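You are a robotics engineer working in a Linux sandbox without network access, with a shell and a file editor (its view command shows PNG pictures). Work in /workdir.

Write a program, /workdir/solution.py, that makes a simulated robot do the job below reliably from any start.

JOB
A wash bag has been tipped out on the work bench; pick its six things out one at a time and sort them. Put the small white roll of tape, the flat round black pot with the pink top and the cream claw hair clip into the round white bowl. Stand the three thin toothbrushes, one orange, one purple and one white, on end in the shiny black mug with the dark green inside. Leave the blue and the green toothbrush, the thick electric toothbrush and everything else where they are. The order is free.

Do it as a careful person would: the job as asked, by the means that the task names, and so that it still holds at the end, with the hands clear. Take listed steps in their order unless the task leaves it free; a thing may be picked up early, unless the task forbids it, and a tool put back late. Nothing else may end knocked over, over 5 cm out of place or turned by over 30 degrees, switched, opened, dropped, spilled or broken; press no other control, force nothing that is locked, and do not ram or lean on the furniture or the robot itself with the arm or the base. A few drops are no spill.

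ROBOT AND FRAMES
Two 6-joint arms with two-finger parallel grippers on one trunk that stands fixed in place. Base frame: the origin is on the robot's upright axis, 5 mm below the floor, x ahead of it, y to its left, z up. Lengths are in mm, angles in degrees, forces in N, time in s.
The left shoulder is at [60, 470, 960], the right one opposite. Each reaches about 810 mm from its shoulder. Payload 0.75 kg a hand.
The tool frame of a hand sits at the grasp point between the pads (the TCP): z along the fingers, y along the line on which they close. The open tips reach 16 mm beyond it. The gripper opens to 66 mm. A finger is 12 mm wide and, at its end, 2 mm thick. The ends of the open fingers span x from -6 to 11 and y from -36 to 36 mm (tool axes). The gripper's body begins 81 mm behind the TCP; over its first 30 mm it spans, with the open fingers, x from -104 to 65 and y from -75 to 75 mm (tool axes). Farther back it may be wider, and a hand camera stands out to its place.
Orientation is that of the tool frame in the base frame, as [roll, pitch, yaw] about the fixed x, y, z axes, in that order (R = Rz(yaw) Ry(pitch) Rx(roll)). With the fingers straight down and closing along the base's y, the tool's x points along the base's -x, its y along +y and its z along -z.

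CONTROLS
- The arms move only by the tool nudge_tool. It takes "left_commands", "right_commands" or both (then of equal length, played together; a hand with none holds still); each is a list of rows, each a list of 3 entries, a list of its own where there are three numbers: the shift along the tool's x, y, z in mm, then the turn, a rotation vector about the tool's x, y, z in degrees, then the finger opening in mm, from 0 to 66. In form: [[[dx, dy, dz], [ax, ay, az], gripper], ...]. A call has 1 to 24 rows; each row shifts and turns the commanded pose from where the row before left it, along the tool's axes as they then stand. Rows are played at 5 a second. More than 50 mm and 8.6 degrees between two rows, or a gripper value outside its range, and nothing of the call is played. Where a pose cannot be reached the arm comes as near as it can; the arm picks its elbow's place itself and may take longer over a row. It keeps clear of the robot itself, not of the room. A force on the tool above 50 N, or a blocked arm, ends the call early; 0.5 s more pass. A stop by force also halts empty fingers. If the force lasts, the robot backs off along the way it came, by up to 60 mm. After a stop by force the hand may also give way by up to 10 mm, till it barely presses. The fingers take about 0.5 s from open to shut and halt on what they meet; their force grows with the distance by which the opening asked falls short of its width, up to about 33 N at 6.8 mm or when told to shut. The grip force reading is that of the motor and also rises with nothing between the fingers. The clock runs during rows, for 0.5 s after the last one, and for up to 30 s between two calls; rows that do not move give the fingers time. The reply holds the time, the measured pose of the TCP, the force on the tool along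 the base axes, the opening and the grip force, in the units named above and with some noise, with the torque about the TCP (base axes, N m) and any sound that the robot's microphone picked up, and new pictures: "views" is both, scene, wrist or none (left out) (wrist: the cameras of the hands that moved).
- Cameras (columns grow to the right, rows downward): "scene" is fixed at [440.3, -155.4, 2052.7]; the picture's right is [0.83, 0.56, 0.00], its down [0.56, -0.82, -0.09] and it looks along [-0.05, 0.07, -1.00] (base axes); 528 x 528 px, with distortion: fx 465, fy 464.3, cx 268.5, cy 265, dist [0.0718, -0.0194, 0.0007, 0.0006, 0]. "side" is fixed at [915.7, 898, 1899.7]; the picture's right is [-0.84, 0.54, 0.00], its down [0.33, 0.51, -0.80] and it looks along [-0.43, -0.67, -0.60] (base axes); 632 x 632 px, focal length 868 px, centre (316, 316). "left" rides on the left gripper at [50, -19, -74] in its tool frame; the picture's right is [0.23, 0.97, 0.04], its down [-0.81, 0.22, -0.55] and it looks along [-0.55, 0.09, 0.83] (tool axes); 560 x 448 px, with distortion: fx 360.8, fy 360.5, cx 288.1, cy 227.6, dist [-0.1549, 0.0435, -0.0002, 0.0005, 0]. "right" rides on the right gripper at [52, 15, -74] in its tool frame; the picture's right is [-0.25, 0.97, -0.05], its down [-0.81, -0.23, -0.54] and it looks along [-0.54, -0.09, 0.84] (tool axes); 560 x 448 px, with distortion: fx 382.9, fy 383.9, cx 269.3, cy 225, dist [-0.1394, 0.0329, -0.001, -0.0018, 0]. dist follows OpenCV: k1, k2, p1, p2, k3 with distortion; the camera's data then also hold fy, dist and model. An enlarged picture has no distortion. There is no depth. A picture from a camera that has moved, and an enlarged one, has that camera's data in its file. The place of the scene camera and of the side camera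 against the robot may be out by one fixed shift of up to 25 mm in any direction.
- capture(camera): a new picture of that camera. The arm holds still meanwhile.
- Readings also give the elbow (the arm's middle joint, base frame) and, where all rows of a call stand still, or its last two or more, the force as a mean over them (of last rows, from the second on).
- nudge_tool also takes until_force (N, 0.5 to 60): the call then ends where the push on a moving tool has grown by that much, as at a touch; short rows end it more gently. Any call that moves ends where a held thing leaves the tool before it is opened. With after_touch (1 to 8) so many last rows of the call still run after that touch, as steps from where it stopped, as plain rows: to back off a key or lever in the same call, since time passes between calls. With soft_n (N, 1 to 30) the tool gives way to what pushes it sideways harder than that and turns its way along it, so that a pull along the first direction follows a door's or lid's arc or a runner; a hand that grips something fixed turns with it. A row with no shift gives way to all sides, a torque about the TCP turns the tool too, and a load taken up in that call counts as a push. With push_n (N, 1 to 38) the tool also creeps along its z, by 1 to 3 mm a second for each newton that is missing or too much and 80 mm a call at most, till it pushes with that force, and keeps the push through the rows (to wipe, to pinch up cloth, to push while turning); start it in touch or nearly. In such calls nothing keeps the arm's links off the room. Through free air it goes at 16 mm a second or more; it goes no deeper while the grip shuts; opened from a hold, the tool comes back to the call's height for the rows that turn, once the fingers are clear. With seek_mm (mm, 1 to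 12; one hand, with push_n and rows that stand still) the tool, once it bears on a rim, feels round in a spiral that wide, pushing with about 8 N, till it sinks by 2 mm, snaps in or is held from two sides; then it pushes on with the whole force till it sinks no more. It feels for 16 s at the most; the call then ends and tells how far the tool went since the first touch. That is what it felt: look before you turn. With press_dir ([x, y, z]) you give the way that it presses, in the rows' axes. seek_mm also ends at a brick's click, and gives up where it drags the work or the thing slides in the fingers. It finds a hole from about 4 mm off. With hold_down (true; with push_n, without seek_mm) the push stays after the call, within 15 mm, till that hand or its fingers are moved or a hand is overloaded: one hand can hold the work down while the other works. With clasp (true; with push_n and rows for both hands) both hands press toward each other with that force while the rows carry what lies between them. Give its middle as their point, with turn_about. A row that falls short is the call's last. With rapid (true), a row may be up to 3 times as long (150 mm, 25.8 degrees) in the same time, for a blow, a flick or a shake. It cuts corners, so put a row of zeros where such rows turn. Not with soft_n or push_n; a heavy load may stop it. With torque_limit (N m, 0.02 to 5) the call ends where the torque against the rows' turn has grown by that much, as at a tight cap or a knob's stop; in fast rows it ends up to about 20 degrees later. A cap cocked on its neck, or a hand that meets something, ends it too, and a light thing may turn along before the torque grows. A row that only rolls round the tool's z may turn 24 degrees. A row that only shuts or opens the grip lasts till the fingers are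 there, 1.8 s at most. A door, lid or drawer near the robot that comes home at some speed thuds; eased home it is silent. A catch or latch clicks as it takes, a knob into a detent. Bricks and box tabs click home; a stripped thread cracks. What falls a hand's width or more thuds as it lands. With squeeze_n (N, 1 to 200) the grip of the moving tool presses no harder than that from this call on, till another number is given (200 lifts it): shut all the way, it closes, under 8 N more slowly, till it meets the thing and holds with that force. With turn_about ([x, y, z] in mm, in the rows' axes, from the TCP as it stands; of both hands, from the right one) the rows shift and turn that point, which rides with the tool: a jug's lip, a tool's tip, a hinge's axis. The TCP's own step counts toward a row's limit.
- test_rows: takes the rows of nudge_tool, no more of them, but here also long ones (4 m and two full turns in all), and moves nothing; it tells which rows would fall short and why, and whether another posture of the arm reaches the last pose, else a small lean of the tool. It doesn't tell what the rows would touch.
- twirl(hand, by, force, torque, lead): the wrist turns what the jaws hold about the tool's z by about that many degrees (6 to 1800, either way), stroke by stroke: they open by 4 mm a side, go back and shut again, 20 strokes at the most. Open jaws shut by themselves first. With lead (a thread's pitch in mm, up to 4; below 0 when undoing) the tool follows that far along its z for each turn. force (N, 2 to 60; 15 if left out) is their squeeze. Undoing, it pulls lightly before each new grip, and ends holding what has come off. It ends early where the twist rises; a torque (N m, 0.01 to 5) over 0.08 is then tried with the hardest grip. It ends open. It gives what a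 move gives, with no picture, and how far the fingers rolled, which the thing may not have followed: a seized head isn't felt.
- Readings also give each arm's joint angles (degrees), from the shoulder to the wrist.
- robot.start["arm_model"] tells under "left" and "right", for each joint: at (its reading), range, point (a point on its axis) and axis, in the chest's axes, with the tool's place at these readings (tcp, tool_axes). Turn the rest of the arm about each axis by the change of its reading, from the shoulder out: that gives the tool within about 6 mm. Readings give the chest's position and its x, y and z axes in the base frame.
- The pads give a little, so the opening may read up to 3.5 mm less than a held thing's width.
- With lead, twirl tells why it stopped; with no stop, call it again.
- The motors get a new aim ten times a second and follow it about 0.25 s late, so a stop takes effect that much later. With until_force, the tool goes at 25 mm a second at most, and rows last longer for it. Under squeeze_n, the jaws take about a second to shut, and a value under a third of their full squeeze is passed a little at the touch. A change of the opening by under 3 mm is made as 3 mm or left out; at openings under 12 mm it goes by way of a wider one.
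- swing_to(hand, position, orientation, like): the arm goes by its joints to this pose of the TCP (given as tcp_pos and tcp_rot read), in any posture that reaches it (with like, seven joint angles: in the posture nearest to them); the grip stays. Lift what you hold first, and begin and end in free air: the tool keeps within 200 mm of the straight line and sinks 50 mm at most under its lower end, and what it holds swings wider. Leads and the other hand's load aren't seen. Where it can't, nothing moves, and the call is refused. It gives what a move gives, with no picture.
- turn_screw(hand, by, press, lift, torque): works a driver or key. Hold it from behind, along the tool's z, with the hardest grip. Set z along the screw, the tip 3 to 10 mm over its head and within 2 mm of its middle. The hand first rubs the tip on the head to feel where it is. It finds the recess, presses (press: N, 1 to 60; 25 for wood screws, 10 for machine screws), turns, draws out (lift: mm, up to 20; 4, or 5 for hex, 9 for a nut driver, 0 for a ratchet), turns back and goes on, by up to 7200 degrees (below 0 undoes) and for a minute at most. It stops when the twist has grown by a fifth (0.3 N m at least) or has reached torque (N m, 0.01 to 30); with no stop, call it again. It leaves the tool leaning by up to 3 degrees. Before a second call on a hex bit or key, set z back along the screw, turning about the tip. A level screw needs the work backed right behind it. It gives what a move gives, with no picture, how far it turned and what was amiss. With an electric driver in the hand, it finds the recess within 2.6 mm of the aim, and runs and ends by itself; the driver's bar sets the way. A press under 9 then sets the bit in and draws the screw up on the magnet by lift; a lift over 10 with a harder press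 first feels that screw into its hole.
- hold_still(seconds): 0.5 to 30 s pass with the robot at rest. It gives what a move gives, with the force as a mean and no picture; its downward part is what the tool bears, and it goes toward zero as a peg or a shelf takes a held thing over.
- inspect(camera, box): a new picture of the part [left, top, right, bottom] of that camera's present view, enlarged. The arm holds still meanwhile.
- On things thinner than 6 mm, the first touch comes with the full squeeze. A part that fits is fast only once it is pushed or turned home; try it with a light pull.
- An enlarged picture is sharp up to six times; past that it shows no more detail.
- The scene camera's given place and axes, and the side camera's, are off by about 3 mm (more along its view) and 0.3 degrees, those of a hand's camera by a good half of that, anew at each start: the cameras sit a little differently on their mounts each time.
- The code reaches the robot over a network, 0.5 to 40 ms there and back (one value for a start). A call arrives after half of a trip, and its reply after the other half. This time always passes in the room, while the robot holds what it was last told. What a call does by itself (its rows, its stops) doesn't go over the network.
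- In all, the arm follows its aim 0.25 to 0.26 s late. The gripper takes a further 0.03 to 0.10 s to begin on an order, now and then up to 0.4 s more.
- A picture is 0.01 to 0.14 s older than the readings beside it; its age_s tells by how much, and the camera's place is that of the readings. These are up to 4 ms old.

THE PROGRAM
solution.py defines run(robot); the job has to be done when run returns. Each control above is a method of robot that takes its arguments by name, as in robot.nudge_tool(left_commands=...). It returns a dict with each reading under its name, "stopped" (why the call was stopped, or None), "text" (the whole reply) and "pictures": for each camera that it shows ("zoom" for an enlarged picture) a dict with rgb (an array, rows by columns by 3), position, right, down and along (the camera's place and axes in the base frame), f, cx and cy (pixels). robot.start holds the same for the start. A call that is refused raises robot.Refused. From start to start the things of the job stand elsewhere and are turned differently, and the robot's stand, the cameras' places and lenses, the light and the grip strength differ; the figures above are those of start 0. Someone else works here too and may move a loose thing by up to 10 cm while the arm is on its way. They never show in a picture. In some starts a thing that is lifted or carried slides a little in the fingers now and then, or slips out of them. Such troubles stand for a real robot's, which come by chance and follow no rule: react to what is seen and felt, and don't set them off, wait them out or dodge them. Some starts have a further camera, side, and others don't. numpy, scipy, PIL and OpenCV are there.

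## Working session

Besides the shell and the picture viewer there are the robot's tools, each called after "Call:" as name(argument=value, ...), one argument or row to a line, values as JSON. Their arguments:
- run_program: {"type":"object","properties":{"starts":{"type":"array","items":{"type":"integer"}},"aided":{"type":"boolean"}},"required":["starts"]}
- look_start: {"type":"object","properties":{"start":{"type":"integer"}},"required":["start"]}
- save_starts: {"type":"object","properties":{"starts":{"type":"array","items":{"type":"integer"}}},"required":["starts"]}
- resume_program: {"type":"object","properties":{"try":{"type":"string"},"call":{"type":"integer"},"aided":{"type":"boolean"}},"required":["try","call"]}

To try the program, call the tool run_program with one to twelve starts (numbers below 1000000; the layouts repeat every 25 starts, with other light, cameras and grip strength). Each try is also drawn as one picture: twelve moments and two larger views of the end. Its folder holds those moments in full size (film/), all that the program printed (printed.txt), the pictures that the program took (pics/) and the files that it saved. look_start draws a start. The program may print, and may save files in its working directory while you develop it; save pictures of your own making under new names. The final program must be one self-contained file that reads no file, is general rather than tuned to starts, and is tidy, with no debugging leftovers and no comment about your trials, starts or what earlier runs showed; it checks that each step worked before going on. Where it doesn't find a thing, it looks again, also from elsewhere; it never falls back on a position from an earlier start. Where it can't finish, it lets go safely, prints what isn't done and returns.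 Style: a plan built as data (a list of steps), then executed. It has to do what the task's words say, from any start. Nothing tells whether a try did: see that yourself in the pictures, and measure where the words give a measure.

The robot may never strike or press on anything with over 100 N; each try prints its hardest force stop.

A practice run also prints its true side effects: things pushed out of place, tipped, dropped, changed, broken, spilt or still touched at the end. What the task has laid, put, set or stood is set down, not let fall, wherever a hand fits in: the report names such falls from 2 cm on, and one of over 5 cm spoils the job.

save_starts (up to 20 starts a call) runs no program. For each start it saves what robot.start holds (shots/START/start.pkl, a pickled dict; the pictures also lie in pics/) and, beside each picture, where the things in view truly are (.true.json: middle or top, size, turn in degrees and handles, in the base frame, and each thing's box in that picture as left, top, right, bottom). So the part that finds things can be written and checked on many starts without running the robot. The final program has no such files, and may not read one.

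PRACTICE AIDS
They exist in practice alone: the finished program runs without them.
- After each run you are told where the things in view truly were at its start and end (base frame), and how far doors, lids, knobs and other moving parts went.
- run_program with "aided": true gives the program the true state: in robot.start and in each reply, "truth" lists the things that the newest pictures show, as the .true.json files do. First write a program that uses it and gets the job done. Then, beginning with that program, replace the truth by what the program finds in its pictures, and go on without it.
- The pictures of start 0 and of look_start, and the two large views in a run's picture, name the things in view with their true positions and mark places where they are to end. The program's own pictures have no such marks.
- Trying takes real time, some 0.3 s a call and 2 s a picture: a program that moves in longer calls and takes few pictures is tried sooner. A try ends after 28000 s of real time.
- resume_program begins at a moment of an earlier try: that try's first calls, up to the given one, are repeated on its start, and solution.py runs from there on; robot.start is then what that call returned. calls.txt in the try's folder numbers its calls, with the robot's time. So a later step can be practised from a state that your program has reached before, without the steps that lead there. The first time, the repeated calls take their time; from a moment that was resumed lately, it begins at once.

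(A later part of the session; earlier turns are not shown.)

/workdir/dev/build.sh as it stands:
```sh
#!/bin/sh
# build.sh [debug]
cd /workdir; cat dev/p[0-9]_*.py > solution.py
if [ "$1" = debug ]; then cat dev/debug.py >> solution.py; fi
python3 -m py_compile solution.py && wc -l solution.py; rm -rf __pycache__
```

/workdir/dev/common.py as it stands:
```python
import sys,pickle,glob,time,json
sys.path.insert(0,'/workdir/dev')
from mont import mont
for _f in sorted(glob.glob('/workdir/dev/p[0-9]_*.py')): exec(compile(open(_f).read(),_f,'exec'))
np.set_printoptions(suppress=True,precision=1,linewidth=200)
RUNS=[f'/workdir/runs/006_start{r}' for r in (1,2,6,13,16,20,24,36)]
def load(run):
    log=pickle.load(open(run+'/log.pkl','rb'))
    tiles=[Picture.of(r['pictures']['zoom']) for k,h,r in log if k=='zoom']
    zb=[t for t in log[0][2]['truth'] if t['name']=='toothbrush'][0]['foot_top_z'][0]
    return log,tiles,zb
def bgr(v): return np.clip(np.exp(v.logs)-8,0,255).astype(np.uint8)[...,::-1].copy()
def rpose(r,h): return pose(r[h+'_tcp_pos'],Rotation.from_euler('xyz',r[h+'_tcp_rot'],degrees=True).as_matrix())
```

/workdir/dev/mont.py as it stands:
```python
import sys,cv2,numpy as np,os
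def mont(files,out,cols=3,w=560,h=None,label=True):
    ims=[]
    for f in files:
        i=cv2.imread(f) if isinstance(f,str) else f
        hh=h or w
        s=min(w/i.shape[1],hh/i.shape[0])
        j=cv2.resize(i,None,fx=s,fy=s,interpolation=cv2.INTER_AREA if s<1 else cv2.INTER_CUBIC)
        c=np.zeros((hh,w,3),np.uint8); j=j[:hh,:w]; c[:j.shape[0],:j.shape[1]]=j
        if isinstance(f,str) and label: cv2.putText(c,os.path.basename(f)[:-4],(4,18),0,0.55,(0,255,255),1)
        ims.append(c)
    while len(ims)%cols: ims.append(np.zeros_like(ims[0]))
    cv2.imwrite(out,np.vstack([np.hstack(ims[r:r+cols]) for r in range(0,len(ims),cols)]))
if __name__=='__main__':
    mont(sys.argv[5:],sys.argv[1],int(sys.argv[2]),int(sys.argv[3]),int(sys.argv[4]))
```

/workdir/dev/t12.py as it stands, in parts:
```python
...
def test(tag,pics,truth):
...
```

View /workdir/pics/b.png

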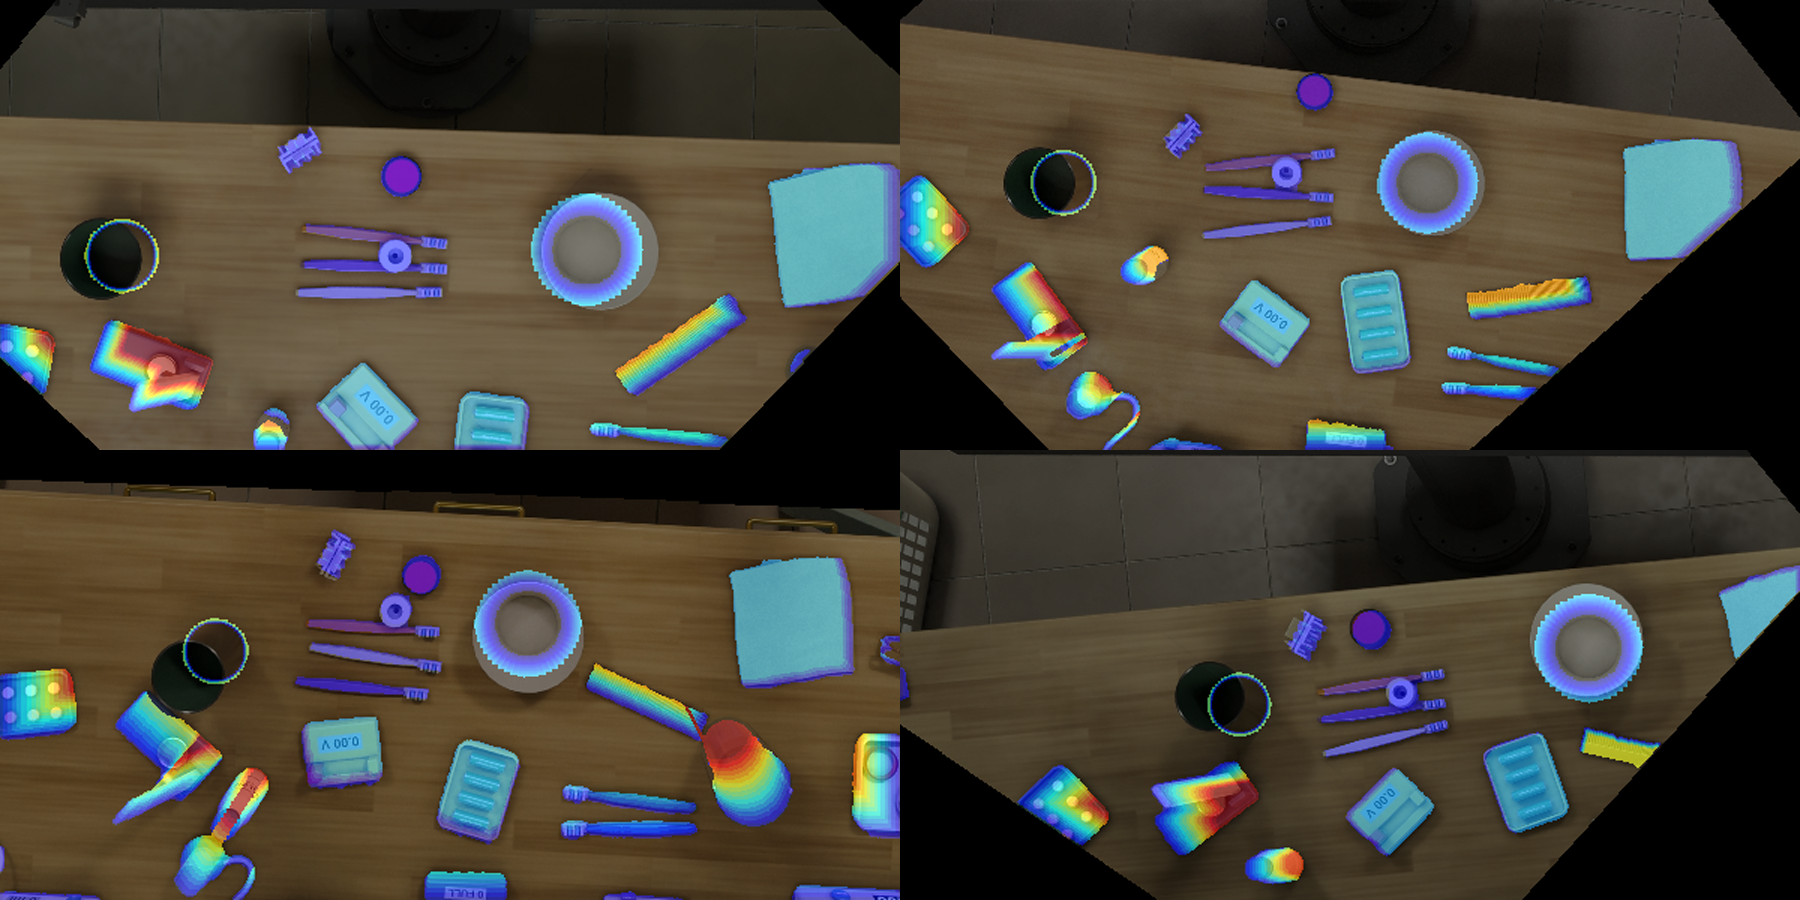

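Call:
run_program(
  starts=[13,6],
  aided=true,
)

```text
start 13: the program ran to its end; ended at 236 s after 179 calls; force stops 0; side effects: none; picture: runs/007_start13/film.png
truly, at the start (base frame, mm): tape roll middle [415.0, -141.0, 823.0], turned 80.0 degrees; washing bowl middle [430.0, 47.0, 837.0], turned -148.0 degrees; gel pot middle [309.0, -104.0, 818.0], turned -107.0 degrees; hair clip middle [364.0, -283.0, 828.0], turned 138.0 degrees; toothbrush middle [490.0, -168.0, 817.0], turned 97.0 degrees; tooth mug middle [430.0, -439.0, 857.0], turned -40.0 degrees; toothbrush middle [444.0, -166.0, 817.0], turned 87.0 degrees; toothbrush middle [400.0, -164.0, 817.0], turned 97.0 degrees; saline bottle cap middle [536.0, -320.0, 914.0], turned -92.0 degrees; fifth hair clip jaw middle [374.0, -274.0, 827.0], turned to -0.0 degrees (shut 0.0, open 45.0); cleaning cloth middle [452.0, 384.0, 813.0], its own corners [[532.0, 312.0, 813.0], [524.0, 460.0, 813.0], [376.0, 454.0, 813.0], [385.0, 306.0, 813.0]], 100% lying open; folded glasses middle [513.0, 546.0, 829.0], turned -107.0 degrees; saline bottle middle [536.0, -320.0, 865.0], turned -92.0 degrees
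truly, at the end (base frame, mm): tape roll middle [442.0, 61.0, 821.0], turned -40.0 degrees; washing bowl middle [433.0, 44.0, 837.0], turned -149.0 degrees; gel pot middle [428.0, 27.0, 830.0], turned -162.0 degrees; hair clip middle [418.0, 64.0, 847.0], turned -148.0 degrees; toothbrush middle [446.0, -461.0, 894.0], turned -66.0 degrees; tooth mug middle [430.0, -439.0, 857.0], turned -40.0 degrees; toothbrush middle [410.0, -444.0, 888.0], turned -140.0 degrees; toothbrush middle [422.0, -461.0, 890.0], turned -73.0 degrees; cleaning cloth middle [452.0, 384.0, 813.0], its own corners [[532.0, 312.0, 813.0], [524.0, 460.0, 813.0], [376.0, 454.0, 813.0], [385.0, 306.0, 813.0]], 100% lying open; tablet middle [448.0, -632.0, 816.0], turned -137.0 degrees; tablet middle [470.0, -612.0, 816.0], turned -137.0 degrees; folded glasses middle [513.0, 546.0, 829.0], turned -107.0 degrees; tablet middle [491.0, -592.0, 816.0], turned -137.0 degrees; tablet dish middle [481.0, -624.0, 815.0], turned -137.0 degrees; tablet middle [471.0, -656.0, 816.0], turned -137.0 degrees; saline bottle cap middle [536.0, -320.0, 914.0], turned -92.0 degrees
truly, parts that move: fifth hair clip jaw turns from 0 (shut) to 45 (open) degrees: -0 at the start, -0 to 6.5 on the way, -0 at the end; battery tester slider slides from 0 (shut) to 13 (open) mm: -0 at the start, -0 to -0 on the way, -0 at the end; pill crusher lever turns from -75 (shut) to 0 (open) degrees: -75 at the start, -75 to -75 on the way, -75 at the end; dental drawer slides from 0 (shut) to 310 (open) mm: 0 at the start, 0 to 0 on the way, 0 at the end; tablet drawer slides from 0 (shut) to 310 (open) mm: 0 at the start, 0 to 0 on the way, 0 at the end
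not done: []

start 6: the program ran to its end; ended at 244 s after 184 calls; force stops 0; side effects: none; picture: runs/007_start6/film.png
truly, at the start (base frame, mm): tape roll middle [425.0, -84.0, 851.0], turned 91.0 degrees; washing bowl middle [428.0, 214.0, 866.0], turned -51.0 degrees; gel pot middle [362.0, 43.0, 844.0], turned -15.0 degrees; hair clip middle [307.0, -147.0, 855.0], turned 10.0 degrees; toothbrush middle [505.0, -139.0, 842.0], turned -87.0 degrees; tooth mug middle [371.0, -348.0, 883.0], turned 91.0 degrees; toothbrush middle [454.0, -110.0, 842.0], turned 98.0 degrees; toothbrush middle [409.0, -103.0, 842.0], turned 88.0 degrees; fifth hair clip jaw middle [307.0, -162.0, 855.0], turned to -0.0 degrees (shut 0.0, open 45.0); saline bottle cap middle [585.0, -215.0, 933.0], turned -82.0 degrees; saline bottle middle [585.0, -215.0, 886.0], turned -82.0 degrees; rechargeable battery middle [596.0, 52.0, 846.0], turned -76.0 degrees; pill crusher lever middle [634.0, -361.0, 928.0], turned to -75.0 degrees (shut -75.0, open 0.0); rechargeable battery middle [625.0, 60.0, 846.0], turned -76.0 degrees; battery tester middle [644.0, -86.0, 849.0], turned -78.0 degrees; dental drawer middle [448.0, 23.0, 706.0], slid to 0.0 (shut 0.0, open 320.0)
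truly, at the end (base frame, mm): tape roll middle [446.0, 199.0, 847.0], turned 90.0 degrees; washing bowl middle [428.0, 214.0, 866.0], turned -51.0 degrees; gel pot middle [447.0, 197.0, 864.0], turned -135.0 degrees; hair clip middle [407.0, 234.0, 860.0], turned 44.0 degrees; toothbrush middle [357.0, -361.0, 915.0], turned 165.0 degrees; tooth mug middle [377.0, -357.0, 883.0], turned 91.0 degrees; toothbrush middle [368.0, -337.0, 915.0], turned 143.0 degrees; toothbrush middle [357.0, -344.0, 918.0], turned 147.0 degrees; cleaning cloth middle [375.0, 456.0, 837.0], its own corners [[467.0, 394.0, 837.0], [437.0, 543.0, 837.0], [287.0, 517.0, 837.0], [317.0, 367.0, 838.0]], 100% lying open; folded glasses middle [414.0, 629.0, 855.0], turned -99.0 degrees; water jug middle [542.0, 383.0, 898.0], turned 48.0 degrees; tablet middle [523.0, -549.0, 841.0], turned -63.0 degrees; second monday morning lid middle [350.0, -790.0, 854.0], turned to -0.0 degrees (shut 0.0, open 115.0); fifth hair clip jaw middle [416.0, 221.0, 861.0], turned to -0.0 degrees (shut 0.0, open 45.0); second tuesday morning lid middle [352.0, -816.0, 854.0], turned to -0.0 degrees (shut 0.0, open 115.0); tablet middle [555.0, -533.0, 841.0], turned -63.0 degrees
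truly, parts that move: fifth hair clip jaw turns from 0 (shut) to 45 (open) degrees: -0 at the start, -0 to 7.3 on the way, -0 at the end; pill crusher lever turns from -75 (shut) to 0 (open) degrees: -75 at the start, -75 to -75 on the way, -75 at the end; dental drawer slides from 0 (shut) to 320 (open) mm: 0 at the start, 0 to 0 on the way, 0 at the end; second monday morning lid turns from 0 (shut) to 115 (open) degrees: -0 at the start, -0 to -0 on the way, -0 at the end; battery tester slider slides from 0 (shut) to 14 (open) mm: -0 at the start, -0 to -0 on the way, -0 at the end; second tuesday morning lid turns from 0 (shut) to 115 (open) degrees: -0 at the start, -0 to -0 on the way, -0 at the end
not done: []
```

View /workdir/runs/007_start6/film.png

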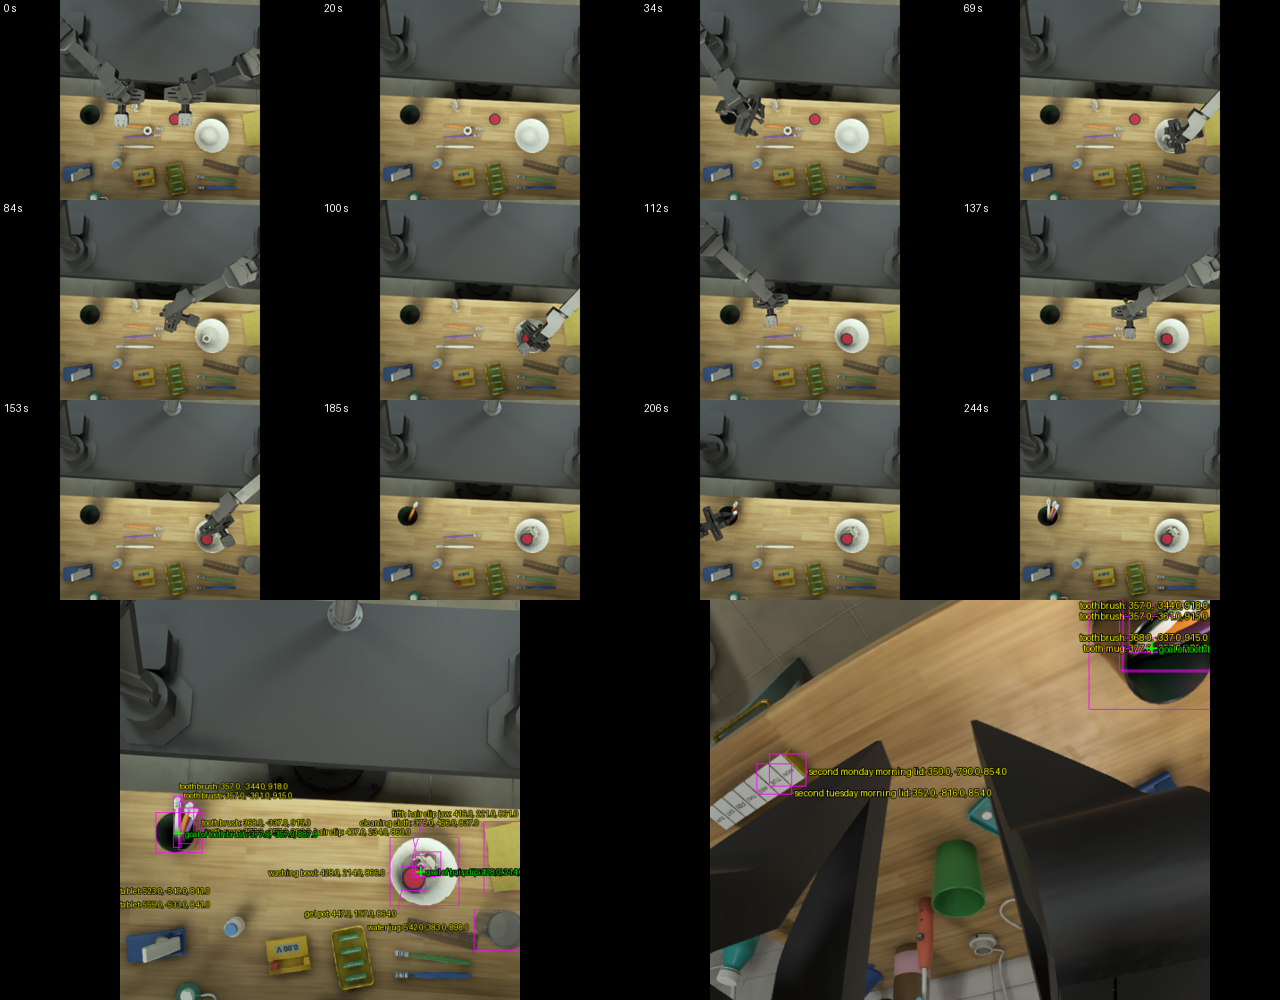

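```bash
cd /workdir && cut -c1-230 runs/007_start6/debug.txt | sed 's/  */ /g' | grep -v ' view '
```

```text
[15 20s] sight left 0.73 [-0.5 -8.9 28.9 -0.6 1. 1.7]
[15 20s] sight left 0.89 [-0.1 -1.1 1.9 0.2 -0.1 -0. ]
[15 20s] sight left 0.82 [-0.7 1.3 2.2 0.1 -0. 0. ]
[22 39s] sight right 0.74 [-3.9 -5.1 3.9 0.9 -1. 1.9]
[22 39s] sight right 0.79 [ 2. 1.5 0.2 0.2 -0.2 0.1]
[22 39s] sight right 0.80 [ 0.2 -1.9 1. 0.4 -0.2 -0.3]
[22 39s] bearings 14.8s level 838.3 [(3, array([ 0.3, 0.1, -0.1, -0.7, 0.3, -1.6, -1.5, -4.6, 7.2])), (3, array([ 0. , 0.1, -0. , 0.6, -1.6, -1.7, -5.3, -9.7, 7.4]))]
[22 39s] MOVE tape left final cost 3.4 4.9s grasp [-2.1 7.8 20.1] [0.13, -0.48, -0.87] q [ -53. 50. 56. -17. 45. -147.] [ -33. 22. 99. -6. 47. -131.] goal [443. 193. 854.]
[24 58s] sight left 0.77 [ 0.9 -2.3 -1.1 0.1 0.1 0. ]
[24 58s] snapped tape [-0.2 1.2 0. ] 0.98 vis 0.93 was 0.84
[26 60s] creep 13 miss [0.1 0.6 0.5] turn [0.2 0. 0.2]
[27 61s] creep 4 miss [ 1. -1.4 4.1] turn [-0.8 -0.8 0.3]
[28 62s] creep 0 miss [-0.2 0. -0.7] turn [-0.3 -0.3 0.4]
[29 63s] grip 0 -> 39.2
[31 67s] sight left 0.76 [-0. -0.3 -0.6 0.2 -0. -0. ]
[31 67s] snapped bowl [0.2 0.3 0. ] 0.88 vis 0.54 was 0.86
[32 68s] creep 71 miss [1.5 0.2 0.4] turn [ 3.8 4.2 -0.7]
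[33 69s] creep 12 miss [-1. -1.4 2.7] turn [ 1. 0.7 -0.2]
[34 70s] creep 0 miss [-0.8 -1.4 1.4] turn [ 0.5 -0. -0.2]
[35 72s] grip 55 -> 55.3
[43 77s] MOVE pot left final cost 2.6 1.3s grasp [-0.2 -0.8 20.4] [0.07, 0.25, -0.97] q [ -59. 49. 55. 12. 87. -133.] [-34. 20. 100. -3. 45. 15.] goal [444. 192. 863.]
[45 84s] sight left 0.91 [-1.3 -1.6 -1.9 -0.1 -0.1 -0.1]
[45 84s] snapped pot [1. 1.5 0. ] 0.97 vis 0.93 was 0.82
[49 88s] creep 19 miss [ 0.3 -0.3 2.1] turn [0.5 0.2 0.3]
[50 89s] creep 4 miss [-1. 1.5 -6.7] turn [0.8 0.4 0.3]
[51 90s] creep 0 miss [-0.7 1.2 0.5] turn [ 0.3 0. -0. ]
[52 91s] grip 0 -> 55.1
[54 96s] sight left 0.27 [ -8.4 -13.5 1. 1.8 -0.5 2.4]
[54 96s] snapped bowl [ 1.3 -1.8 0. ] 0.74 vis 0.48 was 0.59
[56 98s] creep 72 miss [-0.8 -0.3 -7.1] turn [ 4.4 5.3 -0.2]
[57 100s] creep 12 miss [-0.4 -1.6 -4.7] turn [ 1.2 0.7 -0. ]
[58 100s] creep 0 miss [-0.4 -0.2 0.1] turn [ 0.6 -0.1 0. ]
[59 102s] grip 66 -> 66.1
[67 106s] MOVE clip right relay cost 6.0 0.5s grasp [ 2.4 0. 41. ] [0.0, 0.0, -1.0] q [ 52. 18. 103. -1. 61. 44.] [58. 43. 60. -1. 79. 60.] goal [335. -20. 839.]
[69 112s] sight right 0.64 [-2. -0.3 -3. -0.1 -0.1 0.1]
[69 112s] snapped clip [0.6 0.2 0. ] 0.73 vis 0.82 was 0.70
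[73 116s] creep 19 miss [ 0.2 -0.8 2.5] turn [-1.4 1. -0.1]
[74 116s] creep 4 miss [-0.7 -1.7 -7.7] turn [-1.3 1. -0.1]
[76 118s] creep 0 miss [-0.2 -0.2 1.5] turn [-0.2 0. -0.1]
[77 119s] grip 0 -> 24.3
[79 122s] creep 32 miss [ 1.1 0.2 -1.8] turn [-1.5 0.8 0. ]
[80 123s] creep 12 miss [ 0.1 -1.2 -1.3] turn [-0.7 0.3 -0.1]
[81 124s] creep 0 miss [-1.3 -0.7 -0.4] turn [-0.1 -0.1 0. ]
[82 125s] grip 46 -> 45.9
[90 131s] MOVE clip left final cost 2.8 0.1s grasp [ 2.4 0. 41. ] [0.0, 0.0, -1.0] q [-59. 46. 54. 1. 80. -61.] [-44. 15. 104. 21. 57. -82.] goal [410. 226. 867.]
[92 137s] sight left 0.86 [-1.9 -0.5 -1. -0.1 0. -0. ]
[92 137s] snapped clip [1.2 0.3 0. ] 0.81 vis 0.91 was 0.75
[95 140s] creep 19 miss [0.4 0.5 0.5] turn [1.2 0.8 0.1]
[96 141s] creep 4 miss [ 1.3 -0. -2.1] turn [0.4 0.3 0.1]
[99 143s] creep 0 miss [ 0.3 -0.7 2.9] turn [-0.2 -0.3 0.1]
[100 144s] grip 0 -> 23.8
[102 147s] sight left 0.64 [-2.1 0.4 -0.4 -0.3 0.1 -0.4]
[102 147s] snapped bowl [ 1. -1.1 0. ] 0.88 vis 0.43 was 0.56
[103 149s] creep 72 miss [ 0.4 1.3 -1.3] turn [4.4 5.9 2.4]
[104 150s] creep 12 miss [-0. 1.1 -2.6] turn [1. 1. 0.3]
[106 152s] creep 0 miss [ 0. -0.3 2.4] turn [-0.1 -0.4 0. ]
[107 153s] grip 46 -> 46.1
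[115 157s] MOVE orange toothbrush right final cost 1.1 1.6s grasp [26.2 0. 18.3] [-0.16, 0.0, -0.99] q [ 51. 49. 53. -6. 87. 145.] [ 3. 24. 97. 37. 107. 39.] goal [ 350. -341. 924.]
[117 165s] sight right 0.79 [ 2.1 3.6 -2.1 -1.1 0.2 0.7]
[117 165s] snapped orange toothbrush [-1.3 -2.6 0. ] 0.91 vis 0.45 was 0.69
[118 167s] creep 15 miss [ 0.6 -0.2 -1.1] turn [-0.5 0.4 -0.5]
[119 167s] creep 4 miss [-1.5 -0.8 -1.5] turn [-0.4 0.3 -0.3]
[120 168s] creep 0 miss [-1.1 -0.2 -0.9] turn [-0. 0. -0.3]
[121 169s] grip 0 -> 9.0
[123 174s] sight right 0.86 [-0.7 0.1 1.3 0. -0. -0.1]
[123 174s] snapped mug [-3. -3. 0.] 0.00 vis 0.00 was 0.00
[124 176s] creep 104 miss [ 0.5 -0. -2.6] turn [-5.8 2.9 10.2]
[125 177s] creep 12 miss [ 0.6 -2.2 -0.7] turn [-3. -2. 0.9]
[128 180s] creep 0 miss [-1.2 3.2 7.4] turn [-4. -2. -0.1]
[129 181s] grip 26 -> 25.7
[137 185s] MOVE purple toothbrush right final cost 1.3 1.0s grasp [18.8 0. 18.4] [-0.16, 0.0, -0.99] q [ 46. 52. 48. -8. 88. 131.] [ -2. 20. 104. 46. 96. 47.] goal [ 373. -336. 931.]
[139 192s] sight right 0.70 [ 2. 11.4 -2.4 -0.9 0.2 0.2]
[139 192s] snapped purple toothbrush [-2. -2.3 0. ] 0.94 vis 0.35 was 0.34
[143 196s] creep 16 miss [-0.6 -1. 1.9] turn [-0.7 0.6 -0.3]
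[144 196s] creep 4 miss [ 0. -0.3 -2.6] turn [-0.3 0.1 -0.3]
[145 197s] creep 0 miss [-0. -0. -1.1] turn [-0.1 -0. -0.3]
[146 199s] grip 0 -> 10.6
[148 204s] sight right 0.87 [-0.4 -0.5 0.1 0.1 -0.1 -0.2]
[148 204s] snapped mug [ 1.9 -0.5 0. ] 0.91 vis 0.02 was 0.91
[149 205s] creep 104 miss [-1.3 1.5 -1.4] turn [-5.5 3.2 9.3]
[150 206s] creep 12 miss [ 0.7 -3.5 1.6] turn [-3.4 -1.1 0.4]
[151 207s] creep 0 miss [ 1.1 -1.5 0.9] turn [-3.3 -1.5 -0.2]
[152 209s] grip 26 -> 25.6
[160 213s] MOVE white toothbrush right final cost 2.4 0.6s grasp [26.6 0. 17.5] [-0.0, 0.0, -1.0] q [ 34. 46. 59. -1. 77. -57.] [ -4. 26. 101. 42. 112. 27.] goal [ 347. -366. 931.]
[162 220s] sight right 0.83 [ 1.6 -3.5 -1.4 0.5 -0.2 0.2]
[162 220s] snapped white toothbrush [-1.7 1.2 0. ] 0.96 vis 0.37 was 0.55
[166 224s] creep 17 miss [0.4 1. 1. ] turn [-0.5 0.3 -0.1]
[167 224s] creep 4 miss [-1.8 -0.6 -6.6] turn [-0.7 0.6 -0.1]
[168 225s] creep 0 miss [-0.9 -0.2 -0.7] turn [-0.4 0.1 -0.1]
[169 226s] grip 0 -> 9.5
[172 234s] sight right 0.90 [-0.6 -0.8 0.5 0. -0. 0. ]
[172 234s] snapped mug [ 3.5 -1.8 0. ] 0.80 vis 0.01 was 0.75
[173 235s] creep 104 miss [-0.8 -1. -0.7] turn [-5. 0.2 8.6]
[174 237s] creep 12 miss [-1.3 -2.2 2.4] turn [-3.5 -2. 0.1]
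[175 238s] creep 0 miss [0.6 0.6 0.8] turn [-3.2 -2.2 -1. ]
[176 239s] grip 26 -> 25.6
[184 244s] PRINT not done: []
[184 244s] cpu 37
```

```bash
cd /workdir
cat >> dev/common.py <<'EOF'
def loadlog(run):
    log=pickle.load(open(f'/workdir/runs/{run}/log.pkl','rb'))
    for n,k,r in log:
        for p in r['pictures'].values(): p['rgb']=cv2.imdecode(p['rgb'],1)
    return log
EOF
```

```text
(no output)
```

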